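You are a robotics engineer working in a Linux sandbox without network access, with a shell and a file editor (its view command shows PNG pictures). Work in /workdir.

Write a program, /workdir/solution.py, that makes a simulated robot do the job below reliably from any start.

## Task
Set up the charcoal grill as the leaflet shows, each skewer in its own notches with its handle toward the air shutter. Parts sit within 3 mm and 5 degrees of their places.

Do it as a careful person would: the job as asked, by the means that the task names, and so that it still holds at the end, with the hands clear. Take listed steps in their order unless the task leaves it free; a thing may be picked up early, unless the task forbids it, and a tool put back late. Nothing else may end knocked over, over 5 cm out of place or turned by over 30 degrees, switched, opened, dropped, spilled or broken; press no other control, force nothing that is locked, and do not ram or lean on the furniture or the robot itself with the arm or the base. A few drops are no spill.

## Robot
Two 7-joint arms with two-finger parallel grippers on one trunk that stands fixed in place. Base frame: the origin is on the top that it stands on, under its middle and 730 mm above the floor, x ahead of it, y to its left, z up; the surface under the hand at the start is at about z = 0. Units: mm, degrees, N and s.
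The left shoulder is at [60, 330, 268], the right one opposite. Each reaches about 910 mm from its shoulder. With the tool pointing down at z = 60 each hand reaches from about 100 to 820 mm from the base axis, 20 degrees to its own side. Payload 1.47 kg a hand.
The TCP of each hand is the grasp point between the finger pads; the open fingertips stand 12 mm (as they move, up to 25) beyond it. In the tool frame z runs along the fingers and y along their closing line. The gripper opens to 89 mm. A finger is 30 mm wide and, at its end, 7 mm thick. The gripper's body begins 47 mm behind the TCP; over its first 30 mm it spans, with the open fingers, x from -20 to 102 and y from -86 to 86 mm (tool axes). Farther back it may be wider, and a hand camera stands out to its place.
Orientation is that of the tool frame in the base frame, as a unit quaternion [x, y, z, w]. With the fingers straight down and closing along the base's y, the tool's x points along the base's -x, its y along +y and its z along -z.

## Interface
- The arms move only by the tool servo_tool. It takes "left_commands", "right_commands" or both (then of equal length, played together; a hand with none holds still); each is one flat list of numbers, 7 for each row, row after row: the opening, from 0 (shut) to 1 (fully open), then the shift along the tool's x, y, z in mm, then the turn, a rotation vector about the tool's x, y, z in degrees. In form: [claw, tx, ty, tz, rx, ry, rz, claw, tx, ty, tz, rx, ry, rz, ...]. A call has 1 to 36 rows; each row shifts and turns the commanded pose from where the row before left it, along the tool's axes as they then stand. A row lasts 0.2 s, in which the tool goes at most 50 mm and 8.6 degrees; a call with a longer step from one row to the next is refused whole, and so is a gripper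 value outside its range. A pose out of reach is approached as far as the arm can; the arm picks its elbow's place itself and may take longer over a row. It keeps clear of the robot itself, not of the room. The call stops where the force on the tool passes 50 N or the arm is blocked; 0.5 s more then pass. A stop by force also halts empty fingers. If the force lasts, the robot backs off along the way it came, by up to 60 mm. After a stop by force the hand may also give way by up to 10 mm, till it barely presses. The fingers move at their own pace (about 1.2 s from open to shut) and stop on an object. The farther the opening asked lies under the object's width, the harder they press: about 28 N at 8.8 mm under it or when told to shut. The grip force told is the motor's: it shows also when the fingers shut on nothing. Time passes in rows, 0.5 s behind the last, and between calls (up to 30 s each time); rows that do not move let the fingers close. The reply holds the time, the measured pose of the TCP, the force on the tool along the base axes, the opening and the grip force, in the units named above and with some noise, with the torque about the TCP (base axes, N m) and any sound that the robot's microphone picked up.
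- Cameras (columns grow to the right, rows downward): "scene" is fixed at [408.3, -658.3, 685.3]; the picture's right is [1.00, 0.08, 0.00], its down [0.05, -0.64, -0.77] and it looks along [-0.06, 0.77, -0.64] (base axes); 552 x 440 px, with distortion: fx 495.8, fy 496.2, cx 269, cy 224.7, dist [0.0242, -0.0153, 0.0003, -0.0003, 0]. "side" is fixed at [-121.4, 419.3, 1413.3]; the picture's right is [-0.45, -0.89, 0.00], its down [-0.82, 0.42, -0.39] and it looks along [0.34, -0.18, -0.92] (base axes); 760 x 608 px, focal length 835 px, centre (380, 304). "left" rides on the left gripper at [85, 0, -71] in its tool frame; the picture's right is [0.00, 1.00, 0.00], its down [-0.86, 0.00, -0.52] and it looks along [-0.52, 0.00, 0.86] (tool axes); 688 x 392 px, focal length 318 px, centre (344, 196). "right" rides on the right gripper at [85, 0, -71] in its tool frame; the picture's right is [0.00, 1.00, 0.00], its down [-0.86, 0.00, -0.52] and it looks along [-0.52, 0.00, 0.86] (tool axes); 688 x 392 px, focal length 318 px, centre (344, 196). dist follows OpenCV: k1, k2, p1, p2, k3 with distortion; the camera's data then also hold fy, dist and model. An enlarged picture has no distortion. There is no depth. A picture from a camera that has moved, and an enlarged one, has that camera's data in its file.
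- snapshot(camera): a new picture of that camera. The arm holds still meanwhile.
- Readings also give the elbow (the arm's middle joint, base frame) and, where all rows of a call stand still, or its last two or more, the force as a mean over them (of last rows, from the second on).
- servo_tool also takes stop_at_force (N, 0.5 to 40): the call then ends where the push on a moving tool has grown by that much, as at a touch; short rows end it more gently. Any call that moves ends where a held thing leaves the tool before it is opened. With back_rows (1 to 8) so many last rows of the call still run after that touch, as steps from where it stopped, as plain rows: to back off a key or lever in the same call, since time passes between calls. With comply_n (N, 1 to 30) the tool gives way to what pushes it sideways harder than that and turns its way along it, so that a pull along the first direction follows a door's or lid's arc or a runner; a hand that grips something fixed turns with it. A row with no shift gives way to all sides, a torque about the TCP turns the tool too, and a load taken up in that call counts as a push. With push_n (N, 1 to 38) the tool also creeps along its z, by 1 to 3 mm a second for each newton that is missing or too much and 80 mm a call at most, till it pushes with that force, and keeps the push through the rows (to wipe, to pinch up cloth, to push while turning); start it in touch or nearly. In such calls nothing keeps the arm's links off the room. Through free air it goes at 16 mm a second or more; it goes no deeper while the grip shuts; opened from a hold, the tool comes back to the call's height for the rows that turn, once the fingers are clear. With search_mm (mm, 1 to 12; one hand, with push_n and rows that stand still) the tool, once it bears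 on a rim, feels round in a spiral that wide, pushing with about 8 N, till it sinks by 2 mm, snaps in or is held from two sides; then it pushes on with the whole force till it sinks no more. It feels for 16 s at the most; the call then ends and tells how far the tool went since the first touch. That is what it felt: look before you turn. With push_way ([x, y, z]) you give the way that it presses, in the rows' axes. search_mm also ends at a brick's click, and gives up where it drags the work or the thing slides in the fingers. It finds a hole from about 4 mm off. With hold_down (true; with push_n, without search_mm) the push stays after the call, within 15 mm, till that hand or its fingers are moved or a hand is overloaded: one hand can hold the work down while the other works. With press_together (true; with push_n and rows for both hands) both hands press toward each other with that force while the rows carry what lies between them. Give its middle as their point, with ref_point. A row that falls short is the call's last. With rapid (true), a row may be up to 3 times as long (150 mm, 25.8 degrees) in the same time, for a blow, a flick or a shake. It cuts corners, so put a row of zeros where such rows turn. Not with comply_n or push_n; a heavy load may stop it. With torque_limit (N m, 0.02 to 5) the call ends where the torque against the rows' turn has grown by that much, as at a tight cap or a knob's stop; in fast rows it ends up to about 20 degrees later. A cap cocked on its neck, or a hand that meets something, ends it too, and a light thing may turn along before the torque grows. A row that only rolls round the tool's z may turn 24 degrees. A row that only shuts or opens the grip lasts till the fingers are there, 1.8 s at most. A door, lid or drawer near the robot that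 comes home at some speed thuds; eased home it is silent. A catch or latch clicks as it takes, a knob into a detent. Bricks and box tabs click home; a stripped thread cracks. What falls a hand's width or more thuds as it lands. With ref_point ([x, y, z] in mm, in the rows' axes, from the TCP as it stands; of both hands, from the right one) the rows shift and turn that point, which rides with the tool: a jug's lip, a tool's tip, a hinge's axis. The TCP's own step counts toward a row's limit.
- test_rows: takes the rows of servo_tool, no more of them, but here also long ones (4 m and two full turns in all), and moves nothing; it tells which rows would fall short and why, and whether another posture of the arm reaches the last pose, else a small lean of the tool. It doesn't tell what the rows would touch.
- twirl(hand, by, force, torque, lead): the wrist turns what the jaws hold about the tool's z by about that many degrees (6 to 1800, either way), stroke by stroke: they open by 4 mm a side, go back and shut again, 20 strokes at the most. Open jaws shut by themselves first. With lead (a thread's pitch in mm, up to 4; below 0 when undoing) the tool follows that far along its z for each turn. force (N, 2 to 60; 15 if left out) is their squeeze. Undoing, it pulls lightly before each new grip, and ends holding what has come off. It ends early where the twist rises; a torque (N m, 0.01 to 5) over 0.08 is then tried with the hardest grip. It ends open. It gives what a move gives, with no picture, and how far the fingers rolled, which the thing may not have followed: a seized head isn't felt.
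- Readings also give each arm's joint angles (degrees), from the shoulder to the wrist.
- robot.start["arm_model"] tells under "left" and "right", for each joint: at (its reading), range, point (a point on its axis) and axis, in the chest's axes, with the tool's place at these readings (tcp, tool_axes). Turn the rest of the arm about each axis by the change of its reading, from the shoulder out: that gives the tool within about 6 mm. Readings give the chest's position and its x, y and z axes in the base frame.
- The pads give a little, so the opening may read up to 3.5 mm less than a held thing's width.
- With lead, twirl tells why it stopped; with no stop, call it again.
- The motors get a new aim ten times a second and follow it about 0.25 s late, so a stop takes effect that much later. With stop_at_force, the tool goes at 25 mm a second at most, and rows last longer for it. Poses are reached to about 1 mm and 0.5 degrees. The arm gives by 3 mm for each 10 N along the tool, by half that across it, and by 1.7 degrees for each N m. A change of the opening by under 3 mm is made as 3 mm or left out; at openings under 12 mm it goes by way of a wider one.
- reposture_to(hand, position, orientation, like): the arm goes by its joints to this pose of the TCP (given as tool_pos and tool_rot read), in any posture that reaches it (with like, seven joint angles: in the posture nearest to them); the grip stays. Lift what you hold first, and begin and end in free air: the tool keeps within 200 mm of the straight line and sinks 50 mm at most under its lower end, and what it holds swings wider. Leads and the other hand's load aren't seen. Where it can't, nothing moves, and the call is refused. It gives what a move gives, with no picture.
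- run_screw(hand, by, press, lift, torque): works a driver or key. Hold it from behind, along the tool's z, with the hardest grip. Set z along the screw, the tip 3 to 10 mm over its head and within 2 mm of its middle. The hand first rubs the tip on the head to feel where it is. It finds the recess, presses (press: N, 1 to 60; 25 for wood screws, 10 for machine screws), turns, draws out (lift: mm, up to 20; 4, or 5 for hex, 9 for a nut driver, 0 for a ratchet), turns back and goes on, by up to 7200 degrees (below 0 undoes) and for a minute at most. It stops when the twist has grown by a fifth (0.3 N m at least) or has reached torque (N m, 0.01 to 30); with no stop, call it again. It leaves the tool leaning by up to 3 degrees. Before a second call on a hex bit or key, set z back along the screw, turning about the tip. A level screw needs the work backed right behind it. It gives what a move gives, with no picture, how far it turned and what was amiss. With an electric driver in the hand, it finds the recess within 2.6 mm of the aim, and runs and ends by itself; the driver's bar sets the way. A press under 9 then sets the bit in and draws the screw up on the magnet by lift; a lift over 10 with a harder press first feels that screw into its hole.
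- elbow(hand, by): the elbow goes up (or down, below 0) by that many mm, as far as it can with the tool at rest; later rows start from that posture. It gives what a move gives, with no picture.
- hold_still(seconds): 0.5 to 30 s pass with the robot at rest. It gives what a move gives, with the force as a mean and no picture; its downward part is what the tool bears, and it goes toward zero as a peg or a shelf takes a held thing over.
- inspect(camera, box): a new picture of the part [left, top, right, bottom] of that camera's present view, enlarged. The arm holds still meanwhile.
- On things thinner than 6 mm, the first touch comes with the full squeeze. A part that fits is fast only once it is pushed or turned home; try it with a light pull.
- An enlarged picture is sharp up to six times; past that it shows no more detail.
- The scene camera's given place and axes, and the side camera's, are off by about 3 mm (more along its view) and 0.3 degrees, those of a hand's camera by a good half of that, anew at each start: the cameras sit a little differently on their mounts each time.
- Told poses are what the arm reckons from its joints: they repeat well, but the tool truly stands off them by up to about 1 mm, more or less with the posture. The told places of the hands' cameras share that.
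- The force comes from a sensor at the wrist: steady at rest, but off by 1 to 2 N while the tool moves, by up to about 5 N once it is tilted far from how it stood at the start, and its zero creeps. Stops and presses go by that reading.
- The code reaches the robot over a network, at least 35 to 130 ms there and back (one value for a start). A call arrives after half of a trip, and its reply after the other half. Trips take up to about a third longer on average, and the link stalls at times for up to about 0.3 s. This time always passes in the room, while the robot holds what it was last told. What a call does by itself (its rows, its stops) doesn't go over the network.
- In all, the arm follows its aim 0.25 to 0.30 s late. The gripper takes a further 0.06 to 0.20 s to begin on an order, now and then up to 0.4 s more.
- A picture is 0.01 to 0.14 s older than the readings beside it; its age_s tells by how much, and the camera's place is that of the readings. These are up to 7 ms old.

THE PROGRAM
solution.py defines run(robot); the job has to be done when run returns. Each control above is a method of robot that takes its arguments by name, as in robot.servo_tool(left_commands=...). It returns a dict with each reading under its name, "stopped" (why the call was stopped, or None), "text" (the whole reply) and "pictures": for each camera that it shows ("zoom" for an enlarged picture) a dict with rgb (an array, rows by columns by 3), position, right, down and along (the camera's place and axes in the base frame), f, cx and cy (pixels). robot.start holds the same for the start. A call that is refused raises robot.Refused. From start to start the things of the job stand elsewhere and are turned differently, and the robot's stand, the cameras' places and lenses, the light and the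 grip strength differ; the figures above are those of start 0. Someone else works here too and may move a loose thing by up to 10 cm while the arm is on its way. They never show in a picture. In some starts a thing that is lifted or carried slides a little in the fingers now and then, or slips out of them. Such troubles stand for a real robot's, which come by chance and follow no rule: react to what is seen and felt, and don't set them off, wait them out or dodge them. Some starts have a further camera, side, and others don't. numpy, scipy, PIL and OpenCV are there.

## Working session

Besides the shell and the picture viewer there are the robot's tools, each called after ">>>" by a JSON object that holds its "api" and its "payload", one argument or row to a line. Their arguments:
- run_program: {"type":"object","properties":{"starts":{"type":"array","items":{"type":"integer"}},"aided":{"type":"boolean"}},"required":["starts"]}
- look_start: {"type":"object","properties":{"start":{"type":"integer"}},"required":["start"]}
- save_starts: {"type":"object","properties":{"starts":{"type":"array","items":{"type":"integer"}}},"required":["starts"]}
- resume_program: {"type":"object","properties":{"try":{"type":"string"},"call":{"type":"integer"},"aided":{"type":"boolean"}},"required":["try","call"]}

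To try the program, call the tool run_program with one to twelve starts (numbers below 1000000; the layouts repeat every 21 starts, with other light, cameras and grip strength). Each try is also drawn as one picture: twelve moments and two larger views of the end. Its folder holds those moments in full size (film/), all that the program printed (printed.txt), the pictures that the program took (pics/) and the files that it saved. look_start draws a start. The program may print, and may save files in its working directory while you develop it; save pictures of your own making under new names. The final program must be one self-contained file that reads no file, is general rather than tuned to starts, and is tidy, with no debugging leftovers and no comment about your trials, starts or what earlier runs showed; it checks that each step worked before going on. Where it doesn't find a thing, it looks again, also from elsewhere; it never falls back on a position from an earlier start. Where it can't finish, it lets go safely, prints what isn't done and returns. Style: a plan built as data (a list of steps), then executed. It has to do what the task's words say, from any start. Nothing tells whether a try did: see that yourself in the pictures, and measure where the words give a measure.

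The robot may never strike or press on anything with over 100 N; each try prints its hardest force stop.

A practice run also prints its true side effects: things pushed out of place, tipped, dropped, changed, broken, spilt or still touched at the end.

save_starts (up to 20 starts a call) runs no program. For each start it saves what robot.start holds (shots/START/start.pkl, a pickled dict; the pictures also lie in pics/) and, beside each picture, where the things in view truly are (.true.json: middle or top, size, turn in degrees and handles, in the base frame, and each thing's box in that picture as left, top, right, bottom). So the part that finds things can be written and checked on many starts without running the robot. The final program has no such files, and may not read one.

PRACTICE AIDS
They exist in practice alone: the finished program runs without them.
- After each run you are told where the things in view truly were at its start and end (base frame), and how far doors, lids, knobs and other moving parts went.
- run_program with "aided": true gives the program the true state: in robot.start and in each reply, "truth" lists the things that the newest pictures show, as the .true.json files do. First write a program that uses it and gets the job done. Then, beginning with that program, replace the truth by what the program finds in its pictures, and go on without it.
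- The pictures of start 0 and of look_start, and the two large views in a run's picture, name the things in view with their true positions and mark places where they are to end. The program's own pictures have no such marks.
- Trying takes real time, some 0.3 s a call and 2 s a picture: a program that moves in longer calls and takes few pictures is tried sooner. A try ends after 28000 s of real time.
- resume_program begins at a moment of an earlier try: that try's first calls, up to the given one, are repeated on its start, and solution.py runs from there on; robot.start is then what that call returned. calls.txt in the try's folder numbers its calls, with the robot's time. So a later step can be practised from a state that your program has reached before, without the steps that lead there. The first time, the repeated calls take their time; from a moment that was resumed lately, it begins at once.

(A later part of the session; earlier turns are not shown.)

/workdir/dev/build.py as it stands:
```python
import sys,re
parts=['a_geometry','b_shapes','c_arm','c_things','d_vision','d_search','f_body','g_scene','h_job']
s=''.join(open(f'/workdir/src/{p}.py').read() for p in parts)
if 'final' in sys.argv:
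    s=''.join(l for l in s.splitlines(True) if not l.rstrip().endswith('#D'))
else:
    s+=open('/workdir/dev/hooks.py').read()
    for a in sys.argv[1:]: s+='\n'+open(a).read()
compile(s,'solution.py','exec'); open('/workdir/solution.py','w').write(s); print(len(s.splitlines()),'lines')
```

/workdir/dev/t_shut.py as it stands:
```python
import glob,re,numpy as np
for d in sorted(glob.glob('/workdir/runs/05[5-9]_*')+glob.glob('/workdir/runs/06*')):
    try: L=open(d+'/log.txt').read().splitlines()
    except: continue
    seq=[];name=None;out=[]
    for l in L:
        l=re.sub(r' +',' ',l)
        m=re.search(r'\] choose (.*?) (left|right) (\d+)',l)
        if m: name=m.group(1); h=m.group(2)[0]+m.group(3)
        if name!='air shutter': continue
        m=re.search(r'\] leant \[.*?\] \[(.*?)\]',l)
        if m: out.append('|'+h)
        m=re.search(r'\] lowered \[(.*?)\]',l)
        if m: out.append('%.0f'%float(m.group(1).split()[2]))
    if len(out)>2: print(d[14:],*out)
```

```bash
cd /workdir && dev/py dev/t_shut.py | tail -20; python3 dev/build.py final; cp solution.py /tmp/final_v1.py; sed -n 1,480p solution.py
```

```text
055_start118 |r0 18 -2
055_start119 |r0 16 -1
055_start124 |l0 16 8 5 -1
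056_start126 |l0 19 -1
056_start130 |l1 15 -2
056_start139 |r1 22 22 20 16 10 9 7 6 6 4 |r1 22 23 23 23 23 22 23 23 22 23 |r0 -1
057_start141 |l0 19 9 9 8 8 6 6 4 2
057_start145 |l0 17 17 17 17 15 15 5 0
058_start151 |l1 18 5 -1
058_start154 |r0 17 -2
059_start160 |r0 21 21 21 21 21 21 21 21 21 21 |r0 -2 |r1 21 20 21 21 20 21 20 20 21 21 |r0 -2
059_start163 |l1 -2 |l1 -2
059_start168 |l4 20 13 8 4 -1
063_start174 |r0 16 -0
063_start177 |l0 7 -2
063_start179 |r0 16 16 16 15 1
2099 lines
import copy
import itertools
import math
from collections import Counter
from contextlib import suppress
from dataclasses import dataclass, replace
from functools import cached_property, lru_cache

import cv2
import numpy as np
from numpy.linalg import inv, norm
from scipy.spatial.transform import Rotation


# ---------------------------------------------------------------- geometry (mm, degrees; poses are 4 x 4)

def unit(v):
    v = np.asarray(v, float)
    return v / np.maximum(norm(v, axis=-1, keepdims=True), 1e-9)


def pose(at=(0, 0, 0), x=0.0, y=0.0, z=0.0):
    """The pose at a point, turned about the fixed x, y and z axes in that order."""
    T = np.eye(4)
    T[:3, :3] = Rotation.from_euler('xyz', [x, y, z], degrees=True).as_matrix()
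    T[:3, 3] = at
    return T


X, Y, Z = np.eye(3)
AS_IS, HALF_TURN = pose(), pose(z=180)


def frame(at, *axes):
    """The pose at a point whose axes are nearest to the three given ones."""
    u, _, vt = np.linalg.svd(np.column_stack(axes))
    T = np.eye(4)
    T[:3, :3], T[:3, 3] = u @ vt, at
    return T


def nudge(step):
    """The pose made of a shift and a rotation vector in degrees."""
    T = np.eye(4)
    T[:3, :3], T[:3, 3] = Rotation.from_rotvec(step[3:], degrees=True).as_matrix(), step[:3]
    return T


def offset(A, B):
    """The shift and rotation vector that lead from A to B, in A's axes."""
    D = inv(A) @ B
    return np.r_[D[:3, 3], Rotation.from_matrix(D[:3, :3]).as_rotvec(degrees=True)]


def raised(T, by):
    return pose((0, 0, by)) @ T


def apply(T, points):
    return np.asarray(points, float) @ np.swapaxes(T[..., :3, :3], -1, -2) + (T[:3, 3] if T.ndim == 2 else T[:, None, :3, 3])


def heading(v):
    return math.degrees(math.atan2(v[1], v[0]))


def box(x, y, z, bevel=0.0):
    """A box from its three ranges; a single number is a range to both sides of zero."""
    ranges = np.array([(-r, r) if np.isscalar(r) else sorted(r) for r in (x, y, z)], float)
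    return np.r_[ranges.mean(1), np.ptp(ranges, axis=1) / 2, bevel]


def mirrored(b, axes):
    """A box together with its mirror images along the named axes."""
    signs = itertools.product(*[(1, -1) if a in axes else (1,) for a in 'xyz'])
    return [np.r_[b[:3] * s, b[3:]] for s in signs]


def distance_to(boxes, points):
    """Signed distance from each point to the nearest of the boxes."""
    q = np.abs(points[..., None, :] - boxes[:, :3]) - boxes[:, 3:6]
    return (norm(np.maximum(q, 0), axis=-1) + np.minimum(q.max(-1), 0)).min(-1)


def hidden_by(boxes, points, eye, grow=0.0):
    """Which of the points the boxes hide from the eye."""
    ray = (eye - points)[:, None, :]
    ray = np.where(np.abs(ray) < 1e-6, 1e-6, ray)
    middle, half = (boxes[:, :3] - points[:, None, :]) / ray, (boxes[:, 3:6] + grow) / np.abs(ray)
    return (np.maximum((middle - half).max(-1), 0) < np.minimum((middle + half).min(-1), 1)).any(-1)


def surface_points(boxes, spacing):
    points = []
    for b in boxes:
        grid = np.stack(np.meshgrid(*[np.linspace(-1, 1, int(2 * h / spacing) + 2) for h in b[3:6]]), -1).reshape(-1, 3)
        points.append(b[:3] + b[3:6] * grid[np.abs(grid).max(1) > 0.999])
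    return np.vstack(points)


def clearance(obstacles, points, radii=0.0, enough=40.0):
    """For each row of points, how far they all stay from the obstacles, each a pose and its boxes."""
    radii = np.broadcast_to(radii, points.shape[:2])
    middles = points.mean(1)
    spans = (norm(points - middles[:, None], axis=-1) + radii).max(1)
    least = np.full(len(points), enough)
    for T, boxes in obstacles:
        low, high = (boxes[:, :3] - boxes[:, 3:6]).min(0), (boxes[:, :3] + boxes[:, 3:6]).max(0)
        bounds, back = np.r_[(low + high) / 2, (high - low) / 2][None], inv(T)
        rows = np.flatnonzero(distance_to(bounds, apply(back, middles)) - spans < least)
        if len(rows):
            local = apply(back, points[rows])
            gaps = distance_to(bounds, local) - radii[rows]
            near = gaps < least[rows, None]
            gaps[near] = distance_to(boxes, local[near]) - radii[rows][near]
            least[rows] = np.minimum(least[rows], gaps.min(1))
    return least


def ball_gaps(points, radii, balls, sizes):
    """For each row of points, how far they all stay from the balls."""
    return ((norm(points[:, :, None] - balls, axis=-1) - sizes).min(2) - radii).min(1)


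# ---------------------------------------------------------------- shapes

# Brightness, red over green and green over blue, as logarithms relative to the table: mean and spread.
COLOURS = {
    'table': ((0.0, 0.0, 0.0), (0.5, 0.04, 0.04)),
    'clay': ((-0.2, 0.16, 0.28), (0.9, 0.06, 0.11)),
    'umber': ((-1.2, 0.19, 0.2), (0.6, 0.09, 0.13)),
    'wood': ((-0.25, 0.39, 0.43), (0.6, 0.08, 0.1)),
    'white': ((0.55, 0.06, 0.06), (0.3, 0.05, 0.06)),
    'steel': ((0.0, 0.07, 0.09), (0.8, 0.04, 0.05)),
    'polished': ((0.35, 0.04, 0.04), (0.7, 0.05, 0.08)),
    'iron': ((-1.3, 0.02, -0.01), (0.6, 0.1, 0.1)),
    'coal': ((-0.95, 0.04, 0.0), (0.45, 0.06, 0.07)),
    'rubber': ((-1.0, 0.06, 0.07), (0.5, 0.1, 0.1)),
    'bamboo': ((0.3, 0.15, 0.28), (0.5, 0.07, 0.12)),
    'chicken': ((-0.25, 0.5, 0.66), (0.6, 0.1, 0.16)),
    'leek': ((0.35, 0.0, 0.31), (0.5, 0.06, 0.1)),
    'pepper': ((-0.55, -0.5, 0.86), (0.8, 0.16, 0.3)),
    'meat': ((-0.8, 0.52, 0.39), (0.6, 0.1, 0.13)),
}
PALETTE = np.array(list(COLOURS.values()), np.float32)
STEEL, GLINT = list(COLOURS).index('steel'), np.array([(0.6, 0.01, -0.02), (0.25, 0.03, 0.035)], np.float32)
COAL = list(COLOURS).index('coal')
ROUND = 2.5     # an edge with a larger radius shows only as a silhouette


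def likeness(colours, kind):
    """How well colours match the palette's entry, from 0 to 1. Steel may also glint."""
    def mismatch(entry):
        return (((colours - entry[..., 0, :]) / entry[..., 1, :]) ** 2).sum(-1)

    least = mismatch(PALETTE[kind])
    if np.any(kind == STEEL):
        least = np.where(kind == STEEL, np.minimum(least, mismatch(GLINT)), least)
    return 1 / (1 + least / 4) ** 2


def edge(start, end, normals, radius=0.0, spacing=3.0):
    """Samples along an edge between two faces: centre of its rounding, direction, both normals, radius."""
    length = norm(end - start)
    count = max(1, int(length / spacing)) if length > 2 else 0
    inset = radius * (normals[0] + normals[1]) / (1 + normals[0] @ normals[1])
    rows = np.tile(np.r_[start - inset, unit(end - start), normals[0], normals[1], radius], (count, 1))
    rows[:, :3] += (np.arange(count)[:, None] + 0.5) / max(count, 1) * (end - start)
    return rows


def prism(corners, y, radius=0.0):
    """The edges of a polygon in the x-z plane (corners anticlockwise) drawn out over the range y."""
    corners = np.array([(x, 0, z) for x, z in corners], float)
    ends = np.array([(0, y[0], 0), (0, y[1], 0)], float)
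    sides = unit(np.roll(corners, -1, 0) - corners)
    normals = np.cross((0, 1, 0), sides)
    rows = []
    for i, corner in enumerate(corners):
        if normals[i - 1] @ sides[i] < 0:
            rows.append(edge(corner + ends[0], corner + ends[1], (normals[i - 1], normals[i]), radius))
        for end, way in zip(ends, (-1, 1)):
            rows.append(edge(corner + end, corners[(i + 1) % len(corners)] + end, (normals[i], np.array([0, way, 0])), radius))
    return np.vstack(rows)


def box_edges(b):
    """The edges of a box; a well-rounded one is given by its outline from above."""
    (x0, y0, z0), (x1, y1, z1) = b[:3] - b[3:6], b[:3] + b[3:6]
    if b[6] < ROUND:
        return prism([(x0, z0), (x1, z0), (x1, z1), (x0, z1)], (y0, y1), b[6])
    turns, up = np.radians(np.arange(5, 360, 10)), np.array([0, 0, 1])
    out = np.c_[np.cos(turns), np.sin(turns), 0 * turns]
    return np.c_[b[:3] + np.sign(out) * (b[3:6] - b[6]), np.cross(up, out), unit(0.2 * out + up), unit(0.2 * out - up),
                 np.full(len(out), b[6])]


class Shape:
    """A rigid thing made of pieces: a colour, its boxes and, where those are too coarse, its true edges."""

    def __init__(self, *pieces, bulk=()):
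        kinds = [list(COLOURS).index(piece[0]) for piece in pieces]
        self.boxes = np.array([b for piece in pieces for b in piece[1]] + list(bulk))
        self.cores = self.boxes - 0.43 * self.boxes[:, 6:] * [0, 0, 0, 1, 1, 1, 0]
        self.points = surface_points(self.cores, 12)
        owners = np.repeat(kinds, [len(piece[1]) for piece in pieces])
        inner = self.cores[:len(owners)] - [0, 0, 0, 1.2, 1.2, 1.2, 0]
        faces = surface_points(inner, 2 + np.ptp(self.points, axis=0).max() / 50)
        self.faces, self.middle = np.random.default_rng(0).permutation(faces)[:300], faces.mean(0)
        self.face_colours = owners[np.argmin([distance_to(b[None], self.faces) for b in inner], 0)]
        edges = [np.vstack(given or [self.without_seams(box_edges(b)) for b in solid]) for _, solid, *given in pieces]
        self.edges, self.colours = np.vstack(edges), np.repeat(kinds, [len(e) for e in edges])
        low, size = self.edges[:, :3].min(0), np.ptp(self.edges[:, :3], axis=0) + 1e-6
        flat = ((self.edges[:, :3] - low) / size - 0.5)[:, np.argsort(size)[1:]]
        crosswise = np.abs(self.edges[:, 3 + size.argmax()]) < 0.8
        self.sectors = np.rint(np.arctan2(*flat.T) / np.pi * 4).astype(int) % 8 + 8 * crosswise + 16 * self.colours

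    def without_seams(self, edges):
        """Leaves out the edges that lie inside the thing or where two of its boxes join flush."""
        centres, _, n1, n2, radius = np.split(edges, [3, 6, 9, 12], 1)
        a, b, c = (distance_to(self.boxes, centres + (radius + 0.6) * way) < 0 for way in (n1 - n2, n2 - n1, n1 + n2))
        return edges[(radius[:, 0] > ROUND) | ~((a ^ b) & ~c | a & b)]

    def facing(self, eye):
        """Which of the face samples the eye sees."""
        return ~hidden_by(self.cores, self.faces + 2.5 * unit(eye - self.faces), eye)

    def outline(self, eye):
        """Each edge sample as the eye sees it: its point, the way out of the body, and whether it shows."""
        centres, along, n1, n2, radius = np.split(self.edges, [3, 6, 9, 12], 1)
        sight = eye - centres
        f1, f2 = (sight * n1).sum(1) > 0, (sight * n2).sum(1) > 0
        side = unit(np.cross(along, sight))
        side *= np.sign((side * (n1 + n2)).sum(1, keepdims=True))
        out = np.where((f1 ^ f2)[:, None], side, unit(n1 + n2))
        points = centres + radius * out
        shows = (f1 ^ f2) | f1 & (radius[:, 0] < ROUND)
        shows[shows] = ~hidden_by(self.cores, points[shows] + 0.1 * out[shows], eye)
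        return points, side, shows


# ---------------------------------------------------------------- the robot's body

DOWN = pose(y=180)
CAMERA = frame([85, 0, -71], [0, 1, 0], [-.856, 0, -.517], [-.517, 0, .856])
FULL_OPENING = 88.8
FOLDED = ((-30, 130), (-50, 140), (-10, 110), (-40, 110))       # shoulder and elbow angles that hold the hand high
PARKED = ((120, 25, 70), (105, 0, 85), (100, -25, 115), (50, -25, 115), (35, -30, 120))    # outward turn first
EFFORT = np.array([1, 1.5, 1, 1.5, 0.7, 0.7, 0.4])              # how much a degree of each joint counts
TABLE = (np.eye(4), np.array([box(2000, 2000, (-200, 0))]))
GRIPPER = np.array([box((-60, 110), 88, (-150, 25))])           # all the room that a hand takes, in tool axes
TRUNK = (np.eye(4), np.array([box((-120, 55), 55, (0, 125)), box((-300, 30), 30, (0, 1200))]))


def fingertip(opening):
    """How far the fingertips stand beyond the TCP; they swing on 55 mm links."""
    return math.sqrt(55 ** 2 - (opening / 2 - 8.9) ** 2) - 30


def finger_boxes(opening):
    half, tip = opening / 2, fingertip(opening)
    return np.array(mirrored(box(15.5, (half, half + 7), (tip - 41, tip)), 'y')
                    + mirrored(box(12, (half, half + 14), (tip - 41, tip - 11)), 'y')
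                    + mirrored(box(14, (max(half - 8, 3), half + 24), (-47, tip - 41)), 'y'))


def finger_shape():
    """The edges of the open fingers, in tool axes."""
    rows = []
    for side in (Y, -Y):
        for start, end, normals in (((15.5, 51.8, 2), (15.5, 51.8, 8), (X, side)), ((15.5, 46.8, 9.45), (15.5, 49.9, 9.45), (X, Z)),
                                    ((-11, 44.4, 9.85), (11, 44.4, 9.85), (-side, Z)), ((7, 59.1, -19), (7, 59.1, -3), (X, side)),
                                    ((-14.15, 44.4, -22), (-14.15, 44.4, 6), (-side, -X))):
            rows.append(edge(start * (X + side + Z), end * (X + side + Z), normals, spacing=0.8))
    return Shape(('rubber', [box(2, 2, 2)], *rows))


@lru_cache(None)
def hand_points(opening):
    """Points over the gripper, in tool axes, with the room that each one needs."""
    elbow = 52 + 0.4 * opening
    body = mirrored(box(7, (40, elbow), (-80, -36 - 0.28 * opening)), 'y') + [
        box(27, 53, (-100, -46)), box(38, 53, (-150, -100)), box((-58, -30), 24, (-123, -84))]
    camera = apply(CAMERA, surface_points([box(15, 15, (-29, 0))], 15))
    fingers, rest = surface_points(finger_boxes(opening), 11), np.vstack([surface_points(body, 24), camera])
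    return np.vstack([fingers, rest]), np.r_[np.zeros(len(fingers)), np.full(len(rest), 5.0)]


class Arm:
    """Kinematics of one arm, for many postures at once."""

    def __init__(self, model, chest):
        self.reading = np.array(model['at'])
        self.low, self.high = np.array(model['range']).T
        self.points, self.axes = np.array(model['point']) + chest, unit(model['axis'])
        self.tool = frame(np.array(model['tcp']) + chest, *model['tool_axes'])
        self.shoulder, self.sense = self.points[0], np.sign(self.axes[0, 2])
        self.column = (pose(self.shoulder * [1, 1, 0]), np.array([box(64, 48, (0, 330)), box(48, 64, (0, 330))]))

    def forward(self, joints):
        """The tool's poses, and a point and the direction of every joint's axis."""
        turns = np.radians(np.atleast_2d(joints) - self.reading)[..., None, None]
        T = np.tile(np.eye(4), (len(turns), 1, 1))
        points, axes = [], []
        for i, (point, axis) in enumerate(zip(self.points, self.axes)):
            K, R = np.cross(np.eye(3), axis), T[:, :3, :3].copy()
            points.append(R @ point + T[:, :3, 3])
            axes.append(R @ axis)
            T[:, :3, :3] = R @ (np.eye(3) + np.sin(turns[:, i]) * K + (1 - np.cos(turns[:, i])) * (K @ K))
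            T[:, :3, 3] = points[-1] - T[:, :3, :3] @ point
        return T @ self.tool, np.stack(points, 1), np.stack(axes, 1)

    def solve(self, goals, near=None):
        """Joint angles for the goals, with the elbow up, and the strain of each posture (inf: out of reach)."""
        goals = np.reshape(goals, (-1, 4, 4))
        if near is None:
            wrist = goals[:, :3, 3] - 247 * goals[:, :3, 2] - self.shoulder
            q = np.tile([0., -20, 0, 120, 0, 80, 0], (len(goals), 1))
            q[:, 0] = self.sense * np.degrees(np.arctan2(wrist[:, 1], wrist[:, 0]))
            D = np.swapaxes(self.forward(q)[0][:, :3, :3], 1, 2) @ goals[:, :3, :3]
            q[:, 6] = self.sense * np.degrees(np.arctan2(D[:, 1, 0] - D[:, 0, 1], D[:, 0, 0] + D[:, 1, 1]))
        else:
            q = np.array(np.broadcast_to(near, (len(goals), 7)))
        for i in range(30):
            T, points, axes = self.forward(q)
            turn = Rotation.from_matrix(goals[:, :3, :3] @ np.swapaxes(T[:, :3, :3], 1, 2)).as_rotvec()
            error = np.hstack([goals[:, :3, 3] - T[:, :3, 3], 250 * turn])[..., None]
            Jt = np.radians(np.concatenate([np.cross(axes, T[:, None, :3, 3] - points), 250 * axes], 2))
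            J = np.swapaxes(Jt, 1, 2)
            inverse = Jt @ inv(J @ Jt + 0.03 * np.eye(6))
            wish = (-q * [0, 0, 0.6, 0, 0, 0, 0] + 2 * (np.clip(q, self.low + 8, self.high - 8) - q) * [1, 1, 1, 1, 1, 1, 0])
            wish = wish[..., None] * (i < 25)
            step = (inverse @ (error - J @ wish) + wish)[..., 0]
            q += step / np.maximum(1, np.abs(step).max(1, keepdims=True) / 25)
            q[:, :6] = np.clip(q[:, :6], self.low[:6], self.high[:6])
        if near is None:
            q[:, 6] = (q[:, 6] + 180) % 360 - 180
        spare = np.minimum(q - self.low, self.high - q)
        strain = ((np.maximum([30, 20, 30, 12, 30, 30, 35] - spare, 0) / [20, 12, 20, 8, 20, 20, 20]) ** 2).sum(1)
        strain += (np.maximum(50 - q[:, 3], 0) / 15) ** 2 + (np.maximum(25 - q[:, 5], 0) / 20) ** 2
        strain += (q[:, 2] / 60) ** 2 + (q[:, 4] / 90) ** 2
        reached = (norm(error[..., 0], axis=1) < 0.5) & (spare.min(1) > 1.5) & (spare[:, 6] > 10) & (q[:, 3] > 30)
        return q, np.where(reached, strain, np.inf)

    def link_spheres(self, joints):
        """The tool's poses, and balls that cover the arm from the shoulder to the gripper."""
        T, points, axes = self.forward(joints)
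        shoulder, elbow, wrist = points[:, 1], points[:, 3], points[:, 5]
        forearm = axes[:, 4] * np.sign(((wrist - elbow) * axes[:, 4]).sum(1, keepdims=True))
        balls = [(shoulder + 80 * self.sense * axes[:, 1], 30), ((shoulder + elbow) / 2, 100), (elbow, 110)]
        balls += [(wrist - back * forearm, radius) for back, radius in ((0, 75), (70, 80), (140, 85), (210, 75), (280, 80))]
        balls += [(T[:, :3, 3] - back * T[:, :3, 2], 52) for back in (170, 215, 260)]
        return T, np.stack([b[0] for b in balls], 1), np.array([b[1] for b in balls], float)


def view(eye, target, toward):
    """The tool's pose that looks from eye at target, with the fingers on the side of the heading toward."""
    along = unit(np.subtract(target, eye))
    right = unit(np.cross(pose(z=toward)[:3, 0], along))
    return frame(eye, right, np.cross(along, right), along) @ inv(CAMERA)


# ---------------------------------------------------------------- the things of the job

def front_panel(x0, x1, z0, z1):
    """The edges of a label or an opening on the grill's front wall."""
    corners = np.array([(x0, -67.8, z0), (x1, -67.8, z0), (x1, -67.8, z1), (x0, -67.8, z1)])
    return np.vstack([edge(corners[i - 1], corners[i], (-Y, out)) for i, out in enumerate((-X, -Z, X, Z))])


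def grill_shape():
    walls = mirrored(box(135, (49.4, 67.5), (14, 112.2), 1.5), 'y') + mirrored(box((116.8, 135), 52, (14, 112.2), 1.5), 'x')
    ledges = mirrored(box((102.7, 119), 52, (35, 66), 1.5), 'x')
    brackets = [b for x, y in (((108, 126), (51, 55.1)), ((108, 126), (62, 66.1)), ((126, 131.5), (51, 66.1)))
                for b in mirrored(box(x, y, (112.2, 122.6), 1), 'xy')]
    guides = mirrored(box((23.8, 37.1), (-76.2, -72.5), (14, 62), 1), 'x') + mirrored(box((32.8, 37.1), (-72.5, -67.5), (14, 62), 1), 'x')
    return Shape(('clay', walls + ledges + [box(119, 52, (14, 35))]), ('umber', [box(150, (-90, 82), (3, 14), 1.5)]),
                 ('steel', brackets + guides), ('iron', [], front_panel(-21, 21, 37.8, 59.2)),
                 ('white', [], front_panel(58, 118, 41.3, 92.3), front_panel(-118, -58, 41.3, 92.3)))


def grate_shape():
    slits = [edge(np.array([x + 2.6 * side, y0, 6]), np.array([x + 2.6 * side, y1, 6]), (Z, -side * X), spacing=15)
             for x in np.linspace(-106.8, 106.8, 20) for side in (1, -1) for y0, y1 in ((-40, -22), (-10, 10), (22, 40))
             if abs(x) > 10]
    return Shape(('iron', [box(114.8, 47.4, (0, 6), 0.8), box(7, 8, (6, 32), 1)] + mirrored(box(109, (16, 20), (6, 11), 0.8), 'y')),
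                 ('iron', [], *slits))


def rail_shape():
    notch = ((6.4, 24), (2.6, 20), (2.6, 16), (-2.6, 16), (-2.6, 20), (-6.4, 24))
    corners = [(-125, 0), (125, 0), (125, 24), *((at + x, z) for at in (65, 0, -65) for x, z in notch), (-125, 24)]
    teeth = mirrored(box((5, 60), 3, (16, 24), 0.4), 'x') + mirrored(box((70, 125), 3, (16, 24), 0.4), 'x')
    return Shape(('steel', teeth + [box(125, 3, (0, 16), 0.4)], prism(corners, (-3, 3), 0.4)))


def charcoal_shape():
    turns = np.radians(np.arange(22.5, 360, 45))
    return Shape(('coal', [box(13, 42, 13, 9)], prism(14.07 * np.c_[np.cos(turns), np.sin(turns)], (-42.2, 42.2), 3)),
                 bulk=[box(8, 40.5, 8)])


def skewer_shape(food, middles, radius, half_length, *between):
    pieces = [box(radius, (y - half_length, y + half_length), radius, min(radius, half_length) - 0.3) for y in middles]
    return Shape((food, pieces), ('bamboo', [box(1.7, (-100, 72), 1.7, 0.6)]), *between, bulk=[box(6, 40, 6)])


def leaflet_shape():
    """The leaflet's board; only its lower part is looked for."""
    foot, rise = 210 * X, 180 * Y
    edges = edge(-foot, foot, (Z, -Y)), edge(foot, foot + rise, (Z, X)), edge(-foot, rise - foot, (Z, -X))
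    return Shape(('white', [box(210, (0, 180), (-3, 0))], *edges), bulk=[box(209.5, (1, 300), (-58, -0.5))])


def slotted_shape(length, height, floor, lands):
    width = lands[-1][1]
    return Shape(('wood', [box(length, y, (floor, height), 0.8) for y in lands] + [box(length, width, (0, floor), 0.8)]),
                 bulk=[box(length - 1, width - 1, (-30, 1))])


@dataclass(eq=False)
class Grasp:
    tool: np.ndarray                # the tool's pose in the thing's frame
    width: float                    # of the thing between the fingers
    cost: float
    soft: bool = False              # it must be held lightly
    successors: tuple = ()          # the grasps by which the other hand has to take it over
    deep: bool = False              # the fingers feel their way down to the ground before they shut

    @property
    def opening(self):
        return min(self.width + 11, FULL_OPENING) if self.width else 0.0


def grasps(tips, closings, width, cost=0.0, rolls=(0,), tilts=(0, 15, -15, 30, -30), axis=0.0, **more):
    """Grasps from above with the fingertips at a point.

    They are tilted about the closing line without reaching deeper, and rolled about a level axis at the given height."""
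    return [Grasp(frame((*tips[:2], axis), np.cross(Z, closing), closing, -Z) @ pose(x=roll)
                  @ pose((axis - tips[2] - 14 * math.sin(math.radians(abs(tilt)))) * Z, y=tilt) @ pose(-fingertip(width) * Z),
                  width, cost + (tilt / 25) ** 2, **more)
            for closing in closings for roll in rolls for tilt in tilts]


def when_lying(rest, holds):
    """Grasps that were laid out over a thing lying as rest, in the thing's own frame."""
    return [replace(grasp, tool=inv(rest) @ grasp.tool) for grasp in holds]


def pinches(point, turn, thickness):
    """Grasps by the faces at a point of a flat thing's rim, which is on top once the thing is turned so far about y."""
    holds = grasps((0, 0, -12), [Y, -Y], thickness, ASIDE, tilts=(0, 25, -25)) + grasps((0, 0, -6), [Y, -Y], thickness, ASIDE + 6, tilts=(0,))
    return when_lying(pose(y=turn) @ inv(pose(point)), holds)


@dataclass(eq=False)
class Kind:
    shape: Shape
    rests: tuple = (AS_IS,)         # how it may lie on a flat surface
    twins: tuple = (AS_IS,)         # poses in which it looks and works the same
    wobble: tuple = (0.1, 0.1)      # likely tilt about x and y of that surface, degrees
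    levels: tuple = ()              # heights at which other things may lie on it
    grasps: tuple = ()
    spills: tuple = ()              # how else it may lie after a fall
    round: bool = False             # it looks the same however it has rolled about y
    play: float = 2.0               # how far it is likely to turn between the fingers, degrees

    @property
    def sides(self):
        return self.rests[:1] + self.spills

    @cached_property
    def leans(self):
        """How it may stand against something, steeply tilted from its flattest side."""
        leans, side = [], self.sides[-1]
        for axis, way in itertools.product((0,) if self.round else (0, 1), (1, -1)):
            length = np.ptp(apply(side, self.shape.points)[:, 1 - axis])
            for tilt in np.arange(38, 91 if self.round else 160, np.clip(1100 / length, 12, 20)):
                T = pose((0, 0, 0), *np.roll((way * tilt, 0), axis)) @ side
                if all(norm(T[2, :3] - (U @ twin)[2, :3]) > 0.15 for U in (*self.sides, *leans) for twin in self.twins):
```

```bash
cd /workdir && grep -nE "DEBUG|trace|note\(|open\(|pickle|#D|truth|start [0-9]|trial|import os|import sys|imwrite|\.save" solution.py; echo ---; grep -n "print" solution.py; echo ---; grep -n "#D" src/*.py; python3 -m pyflakes solution.py 2>&1 | head; awk '{ if (length($0)>140) print FILENAME": "FNR": "length($0) }' solution.py | head
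```

```text
754:    def traces(reach, most):
759:        found = traces(3 * doubt * scale, 60 + 400 // max(len(pictures), 1))
767:        found = traces(2.0, 2000)
---
2021:            print(f'{step.name}: the {thing.name} is not in its place')
2087:                print(f'{step.name}: {trouble}')
2096:        print(f'Giving up: {reason}')
2099:    print('Not done: ' + '; '.join(missing) if missing else 'The grill is set up.')
---
src/d_search.py:220:    if DEBUG: DEBUG.append((strength, count, tint, share, T))  #D
src/f_body.py:78:        trace(self, control, arguments, reply)  #D
src/f_body.py:97:        note('squeeze', readings, hand.opening)  #D
src/f_body.py:178:            note('refused')  #D
src/f_body.py:184:        before = hand.tool  #D
src/f_body.py:192:            landed(hand, before, poses[-1], stopped, options)  #D
src/g_scene.py:25:        keep(self, hand, picture)  #D
src/g_scene.py:54:        note('table', right, left, back)  #D
src/g_scene.py:73:            report(self.things[-1], sureness)  #D
src/g_scene.py:142:        report(replace(thing, pose=T), sureness)  #D
src/h_job.py:143:        note('choose', thing.name, cheapest(direct)[0].name, direct.min(0).argmin(), 0, 'cost', direct.min().round(1), 'pick', picks.min(1).round(1), 'put', puts.min(1).round(1))  #D
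src/h_job.py:155:                note('stage', hands[h].name, useful[g], spots[s][:3, 3], both.min())  #D
src/h_job.py:180:                note('push' if holds[g].deep else 'drag', shift, self.body.hands[h].name, g, costs.min(), len(options))  #D
src/h_job.py:217:        note('from above', offset(planned, thing.pose))  #D
src/h_job.py:223:        note('before grasp', offset(thing.pose, T), sureness)  #D
src/h_job.py:239:        note('at grasp', offset(tool, hand.tool), hand.force)  #D
src/h_job.py:259:        note('slid', offset(thing.pose @ touch.tool, hand.tool), hand.force)  #D
src/h_job.py:292:        note('in hand', offset(inv(hand.taken), inv(T) @ hand.tool)[[0, 2, 4]], offset(hand.grasp.tool, inv(hand.taken))[[0, 2, 4]], sureness, rival, hand.force)  #D
src/h_job.py:311:        note('meeting', spots[s][:3, 3], heading(spots[s][:, 0]), g, costs.min())  #D
src/h_job.py:318:                note('to take', offset(thing.pose, T), sureness)  #D
src/h_job.py:338:        note('entry', offset(raised(goal, entry), hand.load.pose), hand.force, hand.moment)  #D
src/h_job.py:347:            note('felt' if feeling else 'lowered', error, hand.force, hand.moment)  #D
src/h_job.py:357:        before = hand.load.pose  #D
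src/h_job.py:359:        note('touched', bool(touched), offset(before, hand.load.pose), hand.force, hand.moment)  #D
src/h_job.py:361:        note('leant', offset(before, hand.load.pose), hand.force, hand.moment)  #D
src/h_job.py:372:            note('lowered', offset(goal, hand.load.pose), hand.force, hand.moment)  #D
src/h_job.py:381:                note('drawn', offset(goal, hand.load.pose), hand.force, hand.moment)  #D
src/h_job.py:410:            note('grill', offset(self.grill.pose, T), sureness)  #D
src/h_job.py:437:        note('laid', offset(spot, hand.load.pose))  #D
src/h_job.py:481:        note('PLACED' if fresh else '  still', step.name, offset(thing.pose, T), sureness, in_view)  #D
src/h_job.py:515:        note('dropped in?', offset(place, T), sureness)  #D
src/h_job.py:570:                note('TROUBLE', trouble)  #D
src/h_job.py:580:        note(traceback.format_exc())  #D
python3.13: No module named pyflakes
solution.py: 452: 142
solution.py: 1101: 143
solution.py: 1426: 141
solution.py: 1457: 143
solution.py: 1838: 151
```

```bash
cd /workdir && sed -n '/^class Job/,$p' solution.py | head -330
```

```text
class Job:
    def __init__(self, robot):
        self.body = Body(robot)
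        self.eyes = Eyes(self.body)
        self.things = self.body.things
        self.parts = {}                 # the part that each step has put into the grill
        self.setbacks = Counter()       # of the hands and the grasps, in the present step

    @property
    def grill(self):
        return self.things[0]

    def places(self, step):
        """The poses in which a step's part may be let go."""
        return [raised(self.grill.pose @ step.place @ twin, step.drop) for twin in step.kind.twins]

    # -- choosing

    def costs(self, hand, thing, poses, grasps):
        """How awkward each grasp is (inf: impossible) on the thing in each of the poses, and on the way up from them."""
        body, other = self.body, self.body.other(hand)
        tools = np.array([T @ grasp.tool for T in poses for grasp in grasps])
        holding = np.array([hand.opening if hand.load else grasp.opening for grasp in grasps] * len(poses))
        joints, costs = hand.arm.solve(tools)
        for share in np.linspace(0, 1, 5):
            openings = holding if share < 1 else np.full(len(tools), FULL_OPENING)
            for opening in np.unique(openings[costs < np.inf]):
                rows = np.flatnonzero((costs < np.inf) & (openings == opening))
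                joints[rows], strains = hand.arm.solve(raised(tools[rows], share * lift(thing.kind, poses[0])), joints[rows])
                gaps = body.gaps(hand, joints[rows], opening, body.parking(other), [thing]).T
                tight = np.where((gaps > [0.5, 0, 28]).all(1), ((np.maximum([6, 0, 70] - gaps, 0) / [3, 1, 15]) ** 2).sum(1), np.inf)
                costs[rows] = np.maximum(costs[rows], strains + tight)
        habits = [grasp.cost / 2 + self.setbacks[hand] + self.setbacks[grasp] for grasp in grasps]
        return costs.reshape(len(poses), len(grasps)) + habits

    def pick_costs(self, thing, T):
        """For both hands, how awkward each grasp is on the thing lying in a pose."""
        grasps = thing.kind.grasps
        return np.array([self.costs(hand, thing, [T], grasps)[0] for hand in self.body.hands]) + from_above(T, grasps)

    def put_costs(self, hand, thing, step, grasps):
        """How awkward it is to bring a thing to its place once the hand holds it by each of the grasps."""
        costs = self.costs(hand, thing, self.places(step), grasps).min(0)
        for i, grasp in enumerate(grasps):
            if grasp.successors:
                costs[i] = min(self.put_costs(self.body.other(hand), thing, step, grasp.successors).min(), ASIDE / 2)
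        return costs

    def choose(self, thing, step):
        """The hand and the grasp for a thing, and spots to lay it on first if it cannot go straight to its place.

        None if it gives no hold."""
        hands, grasps = self.body.hands, thing.kind.grasps

        def cheapest(costs):
            h, g = np.unravel_index(costs.argmin(), costs.shape)
            return hands[h], grasps[g]

        picks = self.pick_costs(thing, thing.pose)
        if picks.min() == np.inf:
            return None
        puts = np.array([self.put_costs(hand, thing, step, grasps) for hand in hands])
        if puts.min() == np.inf:
            raise Trouble(f'no hand can get at the place for the {thing.name}')
        direct = picks + puts
        if direct.min() < min(picks.min() + (puts + from_above(thing.pose, grasps)).min() + 5, ASIDE):
            return *cheapest(direct), []
        free = self.free_spots(thing, cheapest(picks)[1])
        puts += from_above(free[0], grasps)
        useful = np.unique(np.r_[np.argsort(picks.min(0))[:3], np.argsort(puts.min(0))[:3]])
        for spots in np.array_split(free, 4):
            there = np.array([self.costs(hand, thing, spots, [grasps[i] for i in useful]) for hand in hands])
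            bring, fetch = there + picks[:, None, useful], (there + puts[:, None, useful]).min((0, 2))
            both = bring + np.where(fetch < direct.min() - 4, fetch, np.inf)[:, None]
            if both.min() < 2 * (picks.min() + puts.min()) + 8:
                h, s, g = np.unravel_index(both.argmin(), both.shape)
                return hands[h], grasps[useful[g]], [spots[s]]
        return (*cheapest(direct), []) if direct.min() < np.inf else (*cheapest(picks), free)

    def room(self, thing, poses):
        """How far a thing would be from everything but the table in each of the poses."""
        obstacles = [*solids(self.eyes.others(thing)), *self.body.walls, TRUNK, *(hand.arm.column for hand in self.body.hands)]
        return clearance(obstacles, apply(np.array(poses), thing.kind.shape.faces[:80]), enough=70.0)

    def choose_slide(self, thing):
        """The hand, the touch and the shift that best bring a thing to where it gives a hold. Pushing it is surer than drawing it."""
        ways, random = [pose(z=heading(thing.pose[:, 0]) + turn)[:3, 0] for turn in range(0, 360, 30)], self.eyes.random
        on_top, doubt, options = touches(thing, ways), random.uniform(25, 45), []
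        moves = [(length * way, on_top, doubt) for way in ways for length in (25, 50)]
        moves += [(length * way, shoves(thing, way), 0) for way in ways[::3] for length in (25, 50, 100)]
        for shift, holds, cost in moves:
            room = self.room(thing, [pose(share * shift + 2 * Z) @ thing.pose for share in np.linspace(0, 1, 8)])
            if room.min() > min(room[0], 1) - 0.5 and self.eyes.on_table(thing.middle + shift):
                cost += min(self.pick_costs(thing, pose(shift) @ thing.pose).min(), 2 * ASIDE)
                options.append((room[-1] / 5 - cost + random.uniform(0, 5), shift, holds))
        for _, shift, holds in ranked(options):
            poses = [pose(share * shift) @ thing.pose for share in (0, 0.5, 1)]
            costs = np.array([self.costs(hand, thing, poses, holds).sum(0) for hand in self.body.hands])
            if costs.min() < np.inf:
                h, g = np.unravel_index(costs.argmin(), costs.shape)
                return self.body.hands[h], holds[g], shift
        raise Trouble(f'no hand can get at the {thing.name}')

    def free_spots(self, thing, grasp):
        """Poses in which the thing could be let go on the table, those with the most room about them first.

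        If the grasp suits none of its sides, it is set down as it hangs."""
        eyes, side = self.eyes, min(thing.kind.sides, key=lambda side: (side @ grasp.tool)[2, 2])
        if (side @ grasp.tool)[2, 2] > -0.75:
            side = thing.kind.grounded(DOWN @ inv(grasp.tool))
        grid = [(x, y, 0) for x in range(180, 620, 40) for y in np.arange(eyes.low[1] + 130, eyes.high[1] - 130, 40)]
        spots = np.array([pose(at, z=yaw) @ side for at in grid for yaw in range(0, 360, 30)])
        room = self.room(thing, spots)
        merit = room - np.abs(spots[:, 1, 3]) / 8 - np.abs(spots[:, 0, 3] - 400) / 8 + np.random.default_rng(0).uniform(0, 30, len(room))
        return spots[room > 20][np.argsort(-merit[room > 20])][:240]

    def easiest(self, hand, poses):
        """Which of the poses the hand can best bring its load to."""
        costs = self.costs(hand, hand.load, poses, [hand.grasp])[:, 0] + [norm(offset(hand.load.pose, T)) / 180 for T in poses]
        if costs.min() == np.inf:
            raise Trouble(f'the {hand.name} hand cannot bring the {hand.load.name} there')
        return poses[costs.argmin()]

    # -- handling

    def hover(self, hand, tool, height):
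        """Travels to a height above a pose of the tool, in the posture that leads straight down to it."""
        above = raised(tool, height)
        self.body.park(self.body.other(hand))
        self.body.travel(hand, above, hand.arm.solve(above, hand.arm.solve(tool)[0])[0][0])

    def close_in(self, hand, thing, grasp):
        """Brings the fingers to just above a grasp, measuring the thing on the way. Returns the tool's pose for that grasp."""
        body, eyes, planned = self.body, self.eyes, thing.pose
        self.hover(hand, thing.pose @ grasp.tool, lift(thing.kind, thing.pose))
        eyes.review([eyes.picture(hand)])
        if norm(offset(planned, thing.pose)[:3]) > 6 or self.costs(hand, thing, [thing.pose], [grasp])[0, 0] == np.inf:
            raise Trouble(f'the {thing.name} or something beside it has been moved')
        body.set_fingers(hand, grasp.opening)
        body.move(hand, approach(thing.pose @ grasp.tool, 45), 5, stop_at_force=GUARD)
        T, sureness, _ = eyes.check(thing, [eyes.picture(hand)], 1.5)
        if sureness > (FAINT if thing.fallen else SURE) and norm(T[:3, 3] - thing.pose[:3, 3]) < 6:
            thing.pose = T
        elif grasp.width:
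            raise Trouble(f'the {thing.name} has been moved')
        body.adjust(hand, approach(thing.pose @ grasp.tool, 40))
        return thing.pose @ grasp.tool

    def descend(self, hand, thing, grasp):
        """Brings the fingers round a thing, or beside it."""
        tool = self.close_in(hand, thing, grasp)
        if self.body.follow(hand, [tool], 4, stop_at_force=5):
            if hand.tool[2, 3] > tool[2, 3] + 3:
                raise Trouble(f'the fingers met something beside the {thing.name}')
        elif grasp.deep:
            self.body.follow(hand, [raised(tool, -7)], 1.2, stop_at_force=2.5)

    def pick(self, hand, thing, grasp):
        self.descend(hand, thing, grasp)
        self.take(hand, thing, grasp)
        self.body.move(hand, raised(hand.tool, 45), 5 if grasp.soft else 8)
        self.see_load(hand, self.eyes.picture(hand))
        self.rise(hand)

    def slide(self, thing):
        """Shifts a thing a little way with the shut fingers: from behind, or pressed lightly on top of it."""
        hand, touch, shift = self.choose_slide(thing)
        body, thing.fallen = self.body, True
        if touch.deep:
            self.descend(hand, thing, touch)
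            body.follow(hand, [raised(hand.tool, 1), pose(shift + 4.5 * unit(shift) + Z) @ hand.tool], 3, stop_at_force=9)
        elif body.follow(hand, [raised(self.close_in(hand, thing, touch), -7)], 1.5, stop_at_force=2.5):
            body.press(hand, pose(shift) @ hand.tool, 3)
        else:
            raise Trouble(f'the fingers missed the {thing.name}')
        thing.pose = pose((hand.tool - thing.pose @ touch.tool)[:3, 3] * [1, 1, 0]) @ thing.pose
        self.withdraw(hand)

    def take(self, hand, thing, grasp):
        """Shuts the fingers on a thing.

        Jaws that stall press hard, so a soft thing gets them anew, half a millimetre narrower each time, until they just hold it."""
        for asked in np.arange(grasp.width, grasp.width - 6, -0.5) if grasp.soft else [0]:
            if hand.asked < asked + 5:
                self.body.set_fingers(hand, asked + 6)
            self.body.set_fingers(hand, asked)
            if hand.pinches(grasp, self.body.mean_squeeze(hand)):
                hand.load, hand.grasp = thing, grasp
                hand.grip = hand.taken = inv(grasp.tool @ nudge(offset(thing.pose @ grasp.tool, hand.tool) * [1, 0, 1, 0, 1, 0]))
                return
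        raise Trouble(f'the fingers missed the {thing.name}')

    def see_load(self, hand, picture):
        """Measures how the thing sits in the fingers, unless they hide it; they let it shift only in the plane of their pads.

        It has slid if it fits much better elsewhere. The shutter is not judged so: seen edge-on, it fits in many poses."""
        thing, pads = hand.load, hand.tool @ pose((fingertip(hand.grasp.width) - 8) * Z)
        expected = hand.tool @ hand.taken

        def fitted(x, z, shift, turn):
            T = pads @ pose((x, 0, z)) @ inv(pads) @ expected
            return measure(thing.kind.shape, T, [picture], (shift, 0.3, shift, 0.3, turn, 0.3), self.eyes.others(thing), pads)

        T, sureness, share = fitted(0, 0, 1.5, thing.kind.play)
        if share < 0.1:
            return
        rival = 0 if thing.kind is SHUTTER else max(fitted(x, z, 5, 7.5)[1] for x in (0, 13, -13) for z in (0, 13))
        if rival > 1.6 * sureness + 0.03 or sureness < FAINT / 2:
            raise Trouble(f'the {thing.name} has slid in the fingers')
        if norm(offset(expected, T)[:3]) < 2.5:
            T = expected @ nudge(offset(expected, T) / 2)
        else:
            hand.taken = inv(hand.tool) @ T
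        thing.pose, hand.grip = T, inv(hand.tool) @ T

    def hand_over(self, giver, step):
        """Passes the load to the other hand, in the air before the trunk. Returns that hand."""
        body, thing, taker, grasps = self.body, giver.load, self.body.other(giver), giver.grasp.successors
        mine, theirs = giver.grasp.tool[:3], grasps[0].tool[:3]
        across, up = unit(mine[:, 2] - theirs[:, 2]) * taker.side, unit(-mine[:, 2] - theirs[:, 2])
        between = inv(frame((mine[:, 3] + theirs[:, 3]) / 2, np.cross(across, up), across, up))
        spots = [pose((x, y, 300), x=roll, z=yaw) @ between for x in (320, 420) for y in (-60, 0, 60) for roll in (-20, 0, 20) for yaw in (-25, 0, 25)]
        costs = self.costs(giver, thing, spots, [giver.grasp]) + self.costs(taker, thing, spots, grasps)
        costs += np.minimum(self.put_costs(taker, thing, step, grasps), ASIDE)
        s, g = np.unravel_index(costs.argmin(), costs.shape)
        body.travel(giver, spots[s] @ inv(giver.grip))
        body.travel(taker, thing.pose @ grasps[g].tool @ pose(-85 * Z))
        try:
            body.set_fingers(taker, grasps[g].opening + 8)
            for back in (40, 0):
                T, sureness, _ = measure(thing.kind.shape, thing.pose, [self.eyes.picture(taker)], (3, 2, 1.5, 1, 2, 1), (), thing.pose)
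                if sureness < FAINT:
                    raise Trouble(f'the {thing.name} has slid in the fingers')
                giver.grip = inv(giver.tool) @ T
                body.move(taker, T @ grasps[g].tool @ pose(-back * Z), 4, stop_at_force=5)
            self.take(taker, thing, grasps[g])
        finally:
            leaver = giver if taker.load else taker
            leaver.load = None
            body.set_fingers(leaver, min(leaver.opening + 20, FULL_OPENING))
            body.follow(leaver, [leaver.tool @ pose(-90 * Z)], 10)
            body.set_fingers(leaver, FULL_OPENING)
        return taker

    def lower(self, hand, goal, step):
        """Lowers the load gently from just above its entry to the goal. Tells whether it got there."""
        body, entry = self.body, step.entry - step.drop + 3
        tool = goal @ inv(hand.grip)
        body.move(hand, raised(tool, entry), 5, stop_at_force=GUARD)
        body.adjust(hand, raised(tool, entry))
        if step.lead:
            return self.lean(hand, step.lead) and self.into_guides(hand, goal, entry)
        for feeling in (False, False, True, True) if step.snug else (False, False):
            if feeling:
                body.feel_down(hand)
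            else:
                body.follow(hand, [raised(tool, -1.5)], 1.2, stop_at_force=4)
            error = offset(goal, hand.load.pose)
            if error[2] < (2.5 if step.snug else 4):
                return norm(error[:2]) < 6 and abs(error[5]) < 2.3
        return False

    def lean(self, hand, most):
        """Tips the load about the fingers until its foot rests on the wall. Tells whether it does."""
        def tipped(by):
            return hand.load.pose @ pose(by * Y, x=math.degrees(by / hand.grasp.tool[2, 3])) @ inv(hand.grip)

        touched = self.body.follow(hand, [tipped(by) for by in np.arange(0.5, most, 0.5)], stop_at_force=2.5)
        self.body.follow(hand, [tipped(1)])
        return bool(touched)

    def into_guides(self, hand, goal, entry):
        """Lowers the load from its entry to the goal; while it stands on the guides, it is drawn along their tops.

        Tells whether it is then held from the side, as it is only between the guides."""
        body, across = self.body, goal[:3, 0]
        aim = tool = raised(hand.tool, -entry)
        for aside in (1, 2, 0.5, -1, -2, -3, -1.5, 0, 1.5, 3):
            body.follow(hand, [raised(aim, -1.5)], 1.2, stop_at_force=4)
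            height = hand.tool[2, 3] - tool[2, 3]
            if height < 2.5:
                return bool(body.follow(hand, [pose(4 * across) @ hand.tool], 0.4, stop_at_force=3))
            if height < entry - 8:
                aim = raised(hand.tool, -height)
            else:
                aim = pose(aside * across) @ tool
                body.press(hand, raised(aim, height), 0.4)
        return False

    def rise(self, hand):
        """Lifts the load straight up to where it can travel."""
        self.body.move(hand, raised(hand.tool, max(CARRY - apply(hand.load.pose, hand.load.kind.shape.points)[:, 2].min(), 0)), 10)

    def withdraw(self, hand):
        """Lets go and takes the hand straight up into free air."""
        hand.load = None
        if hand.opening > 1:
            self.body.set_fingers(hand, min(max(hand.opening + 12, hand.asked), FULL_OPENING))
        self.body.follow(hand, [raised(hand.tool, max(CARRY + 25 - hand.tool[2, 3], 45))], 10)
        self.body.set_fingers(hand, FULL_OPENING)

    def over_grill(self, hand, step, wary):
        """Brings the load over its place, measuring the grip and the grill. Returns the place; if wary, only if the grill shows there."""
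        place, pictures = inv(self.grill.pose) @ self.easiest(hand, self.places(step)), []

        def tool():
            return self.grill.pose @ pose(-step.aside * Y) @ place @ inv(hand.grip)

        self.hover(hand, tool(), lift(step.kind, place))
        for height in (None, step.entry - step.drop + 8):
            if height:
                self.body.move(hand, raised(tool(), height), 5, stop_at_force=GUARD)
            pictures.append(self.eyes.picture(hand))
            self.see_load(hand, pictures[-1])
            T, sureness, _ = self.eyes.check(self.grill, pictures, 1.5)
            if sureness > FAINT:
                self.eyes.shift(self.grill, T)
            elif wary:
                return None
        return self.grill.pose @ place

    def insert(self, hand, step):
        thing = hand.load
        for first in (True, False):
            goal = self.over_grill(hand, step, wary=first)
            if goal is not None and self.lower(hand, goal, step):
                thing.pose, thing.seated, self.parts[step] = raised(goal, -step.drop), True, thing
                return self.withdraw(hand)
            self.rise(hand)
            if first:
```

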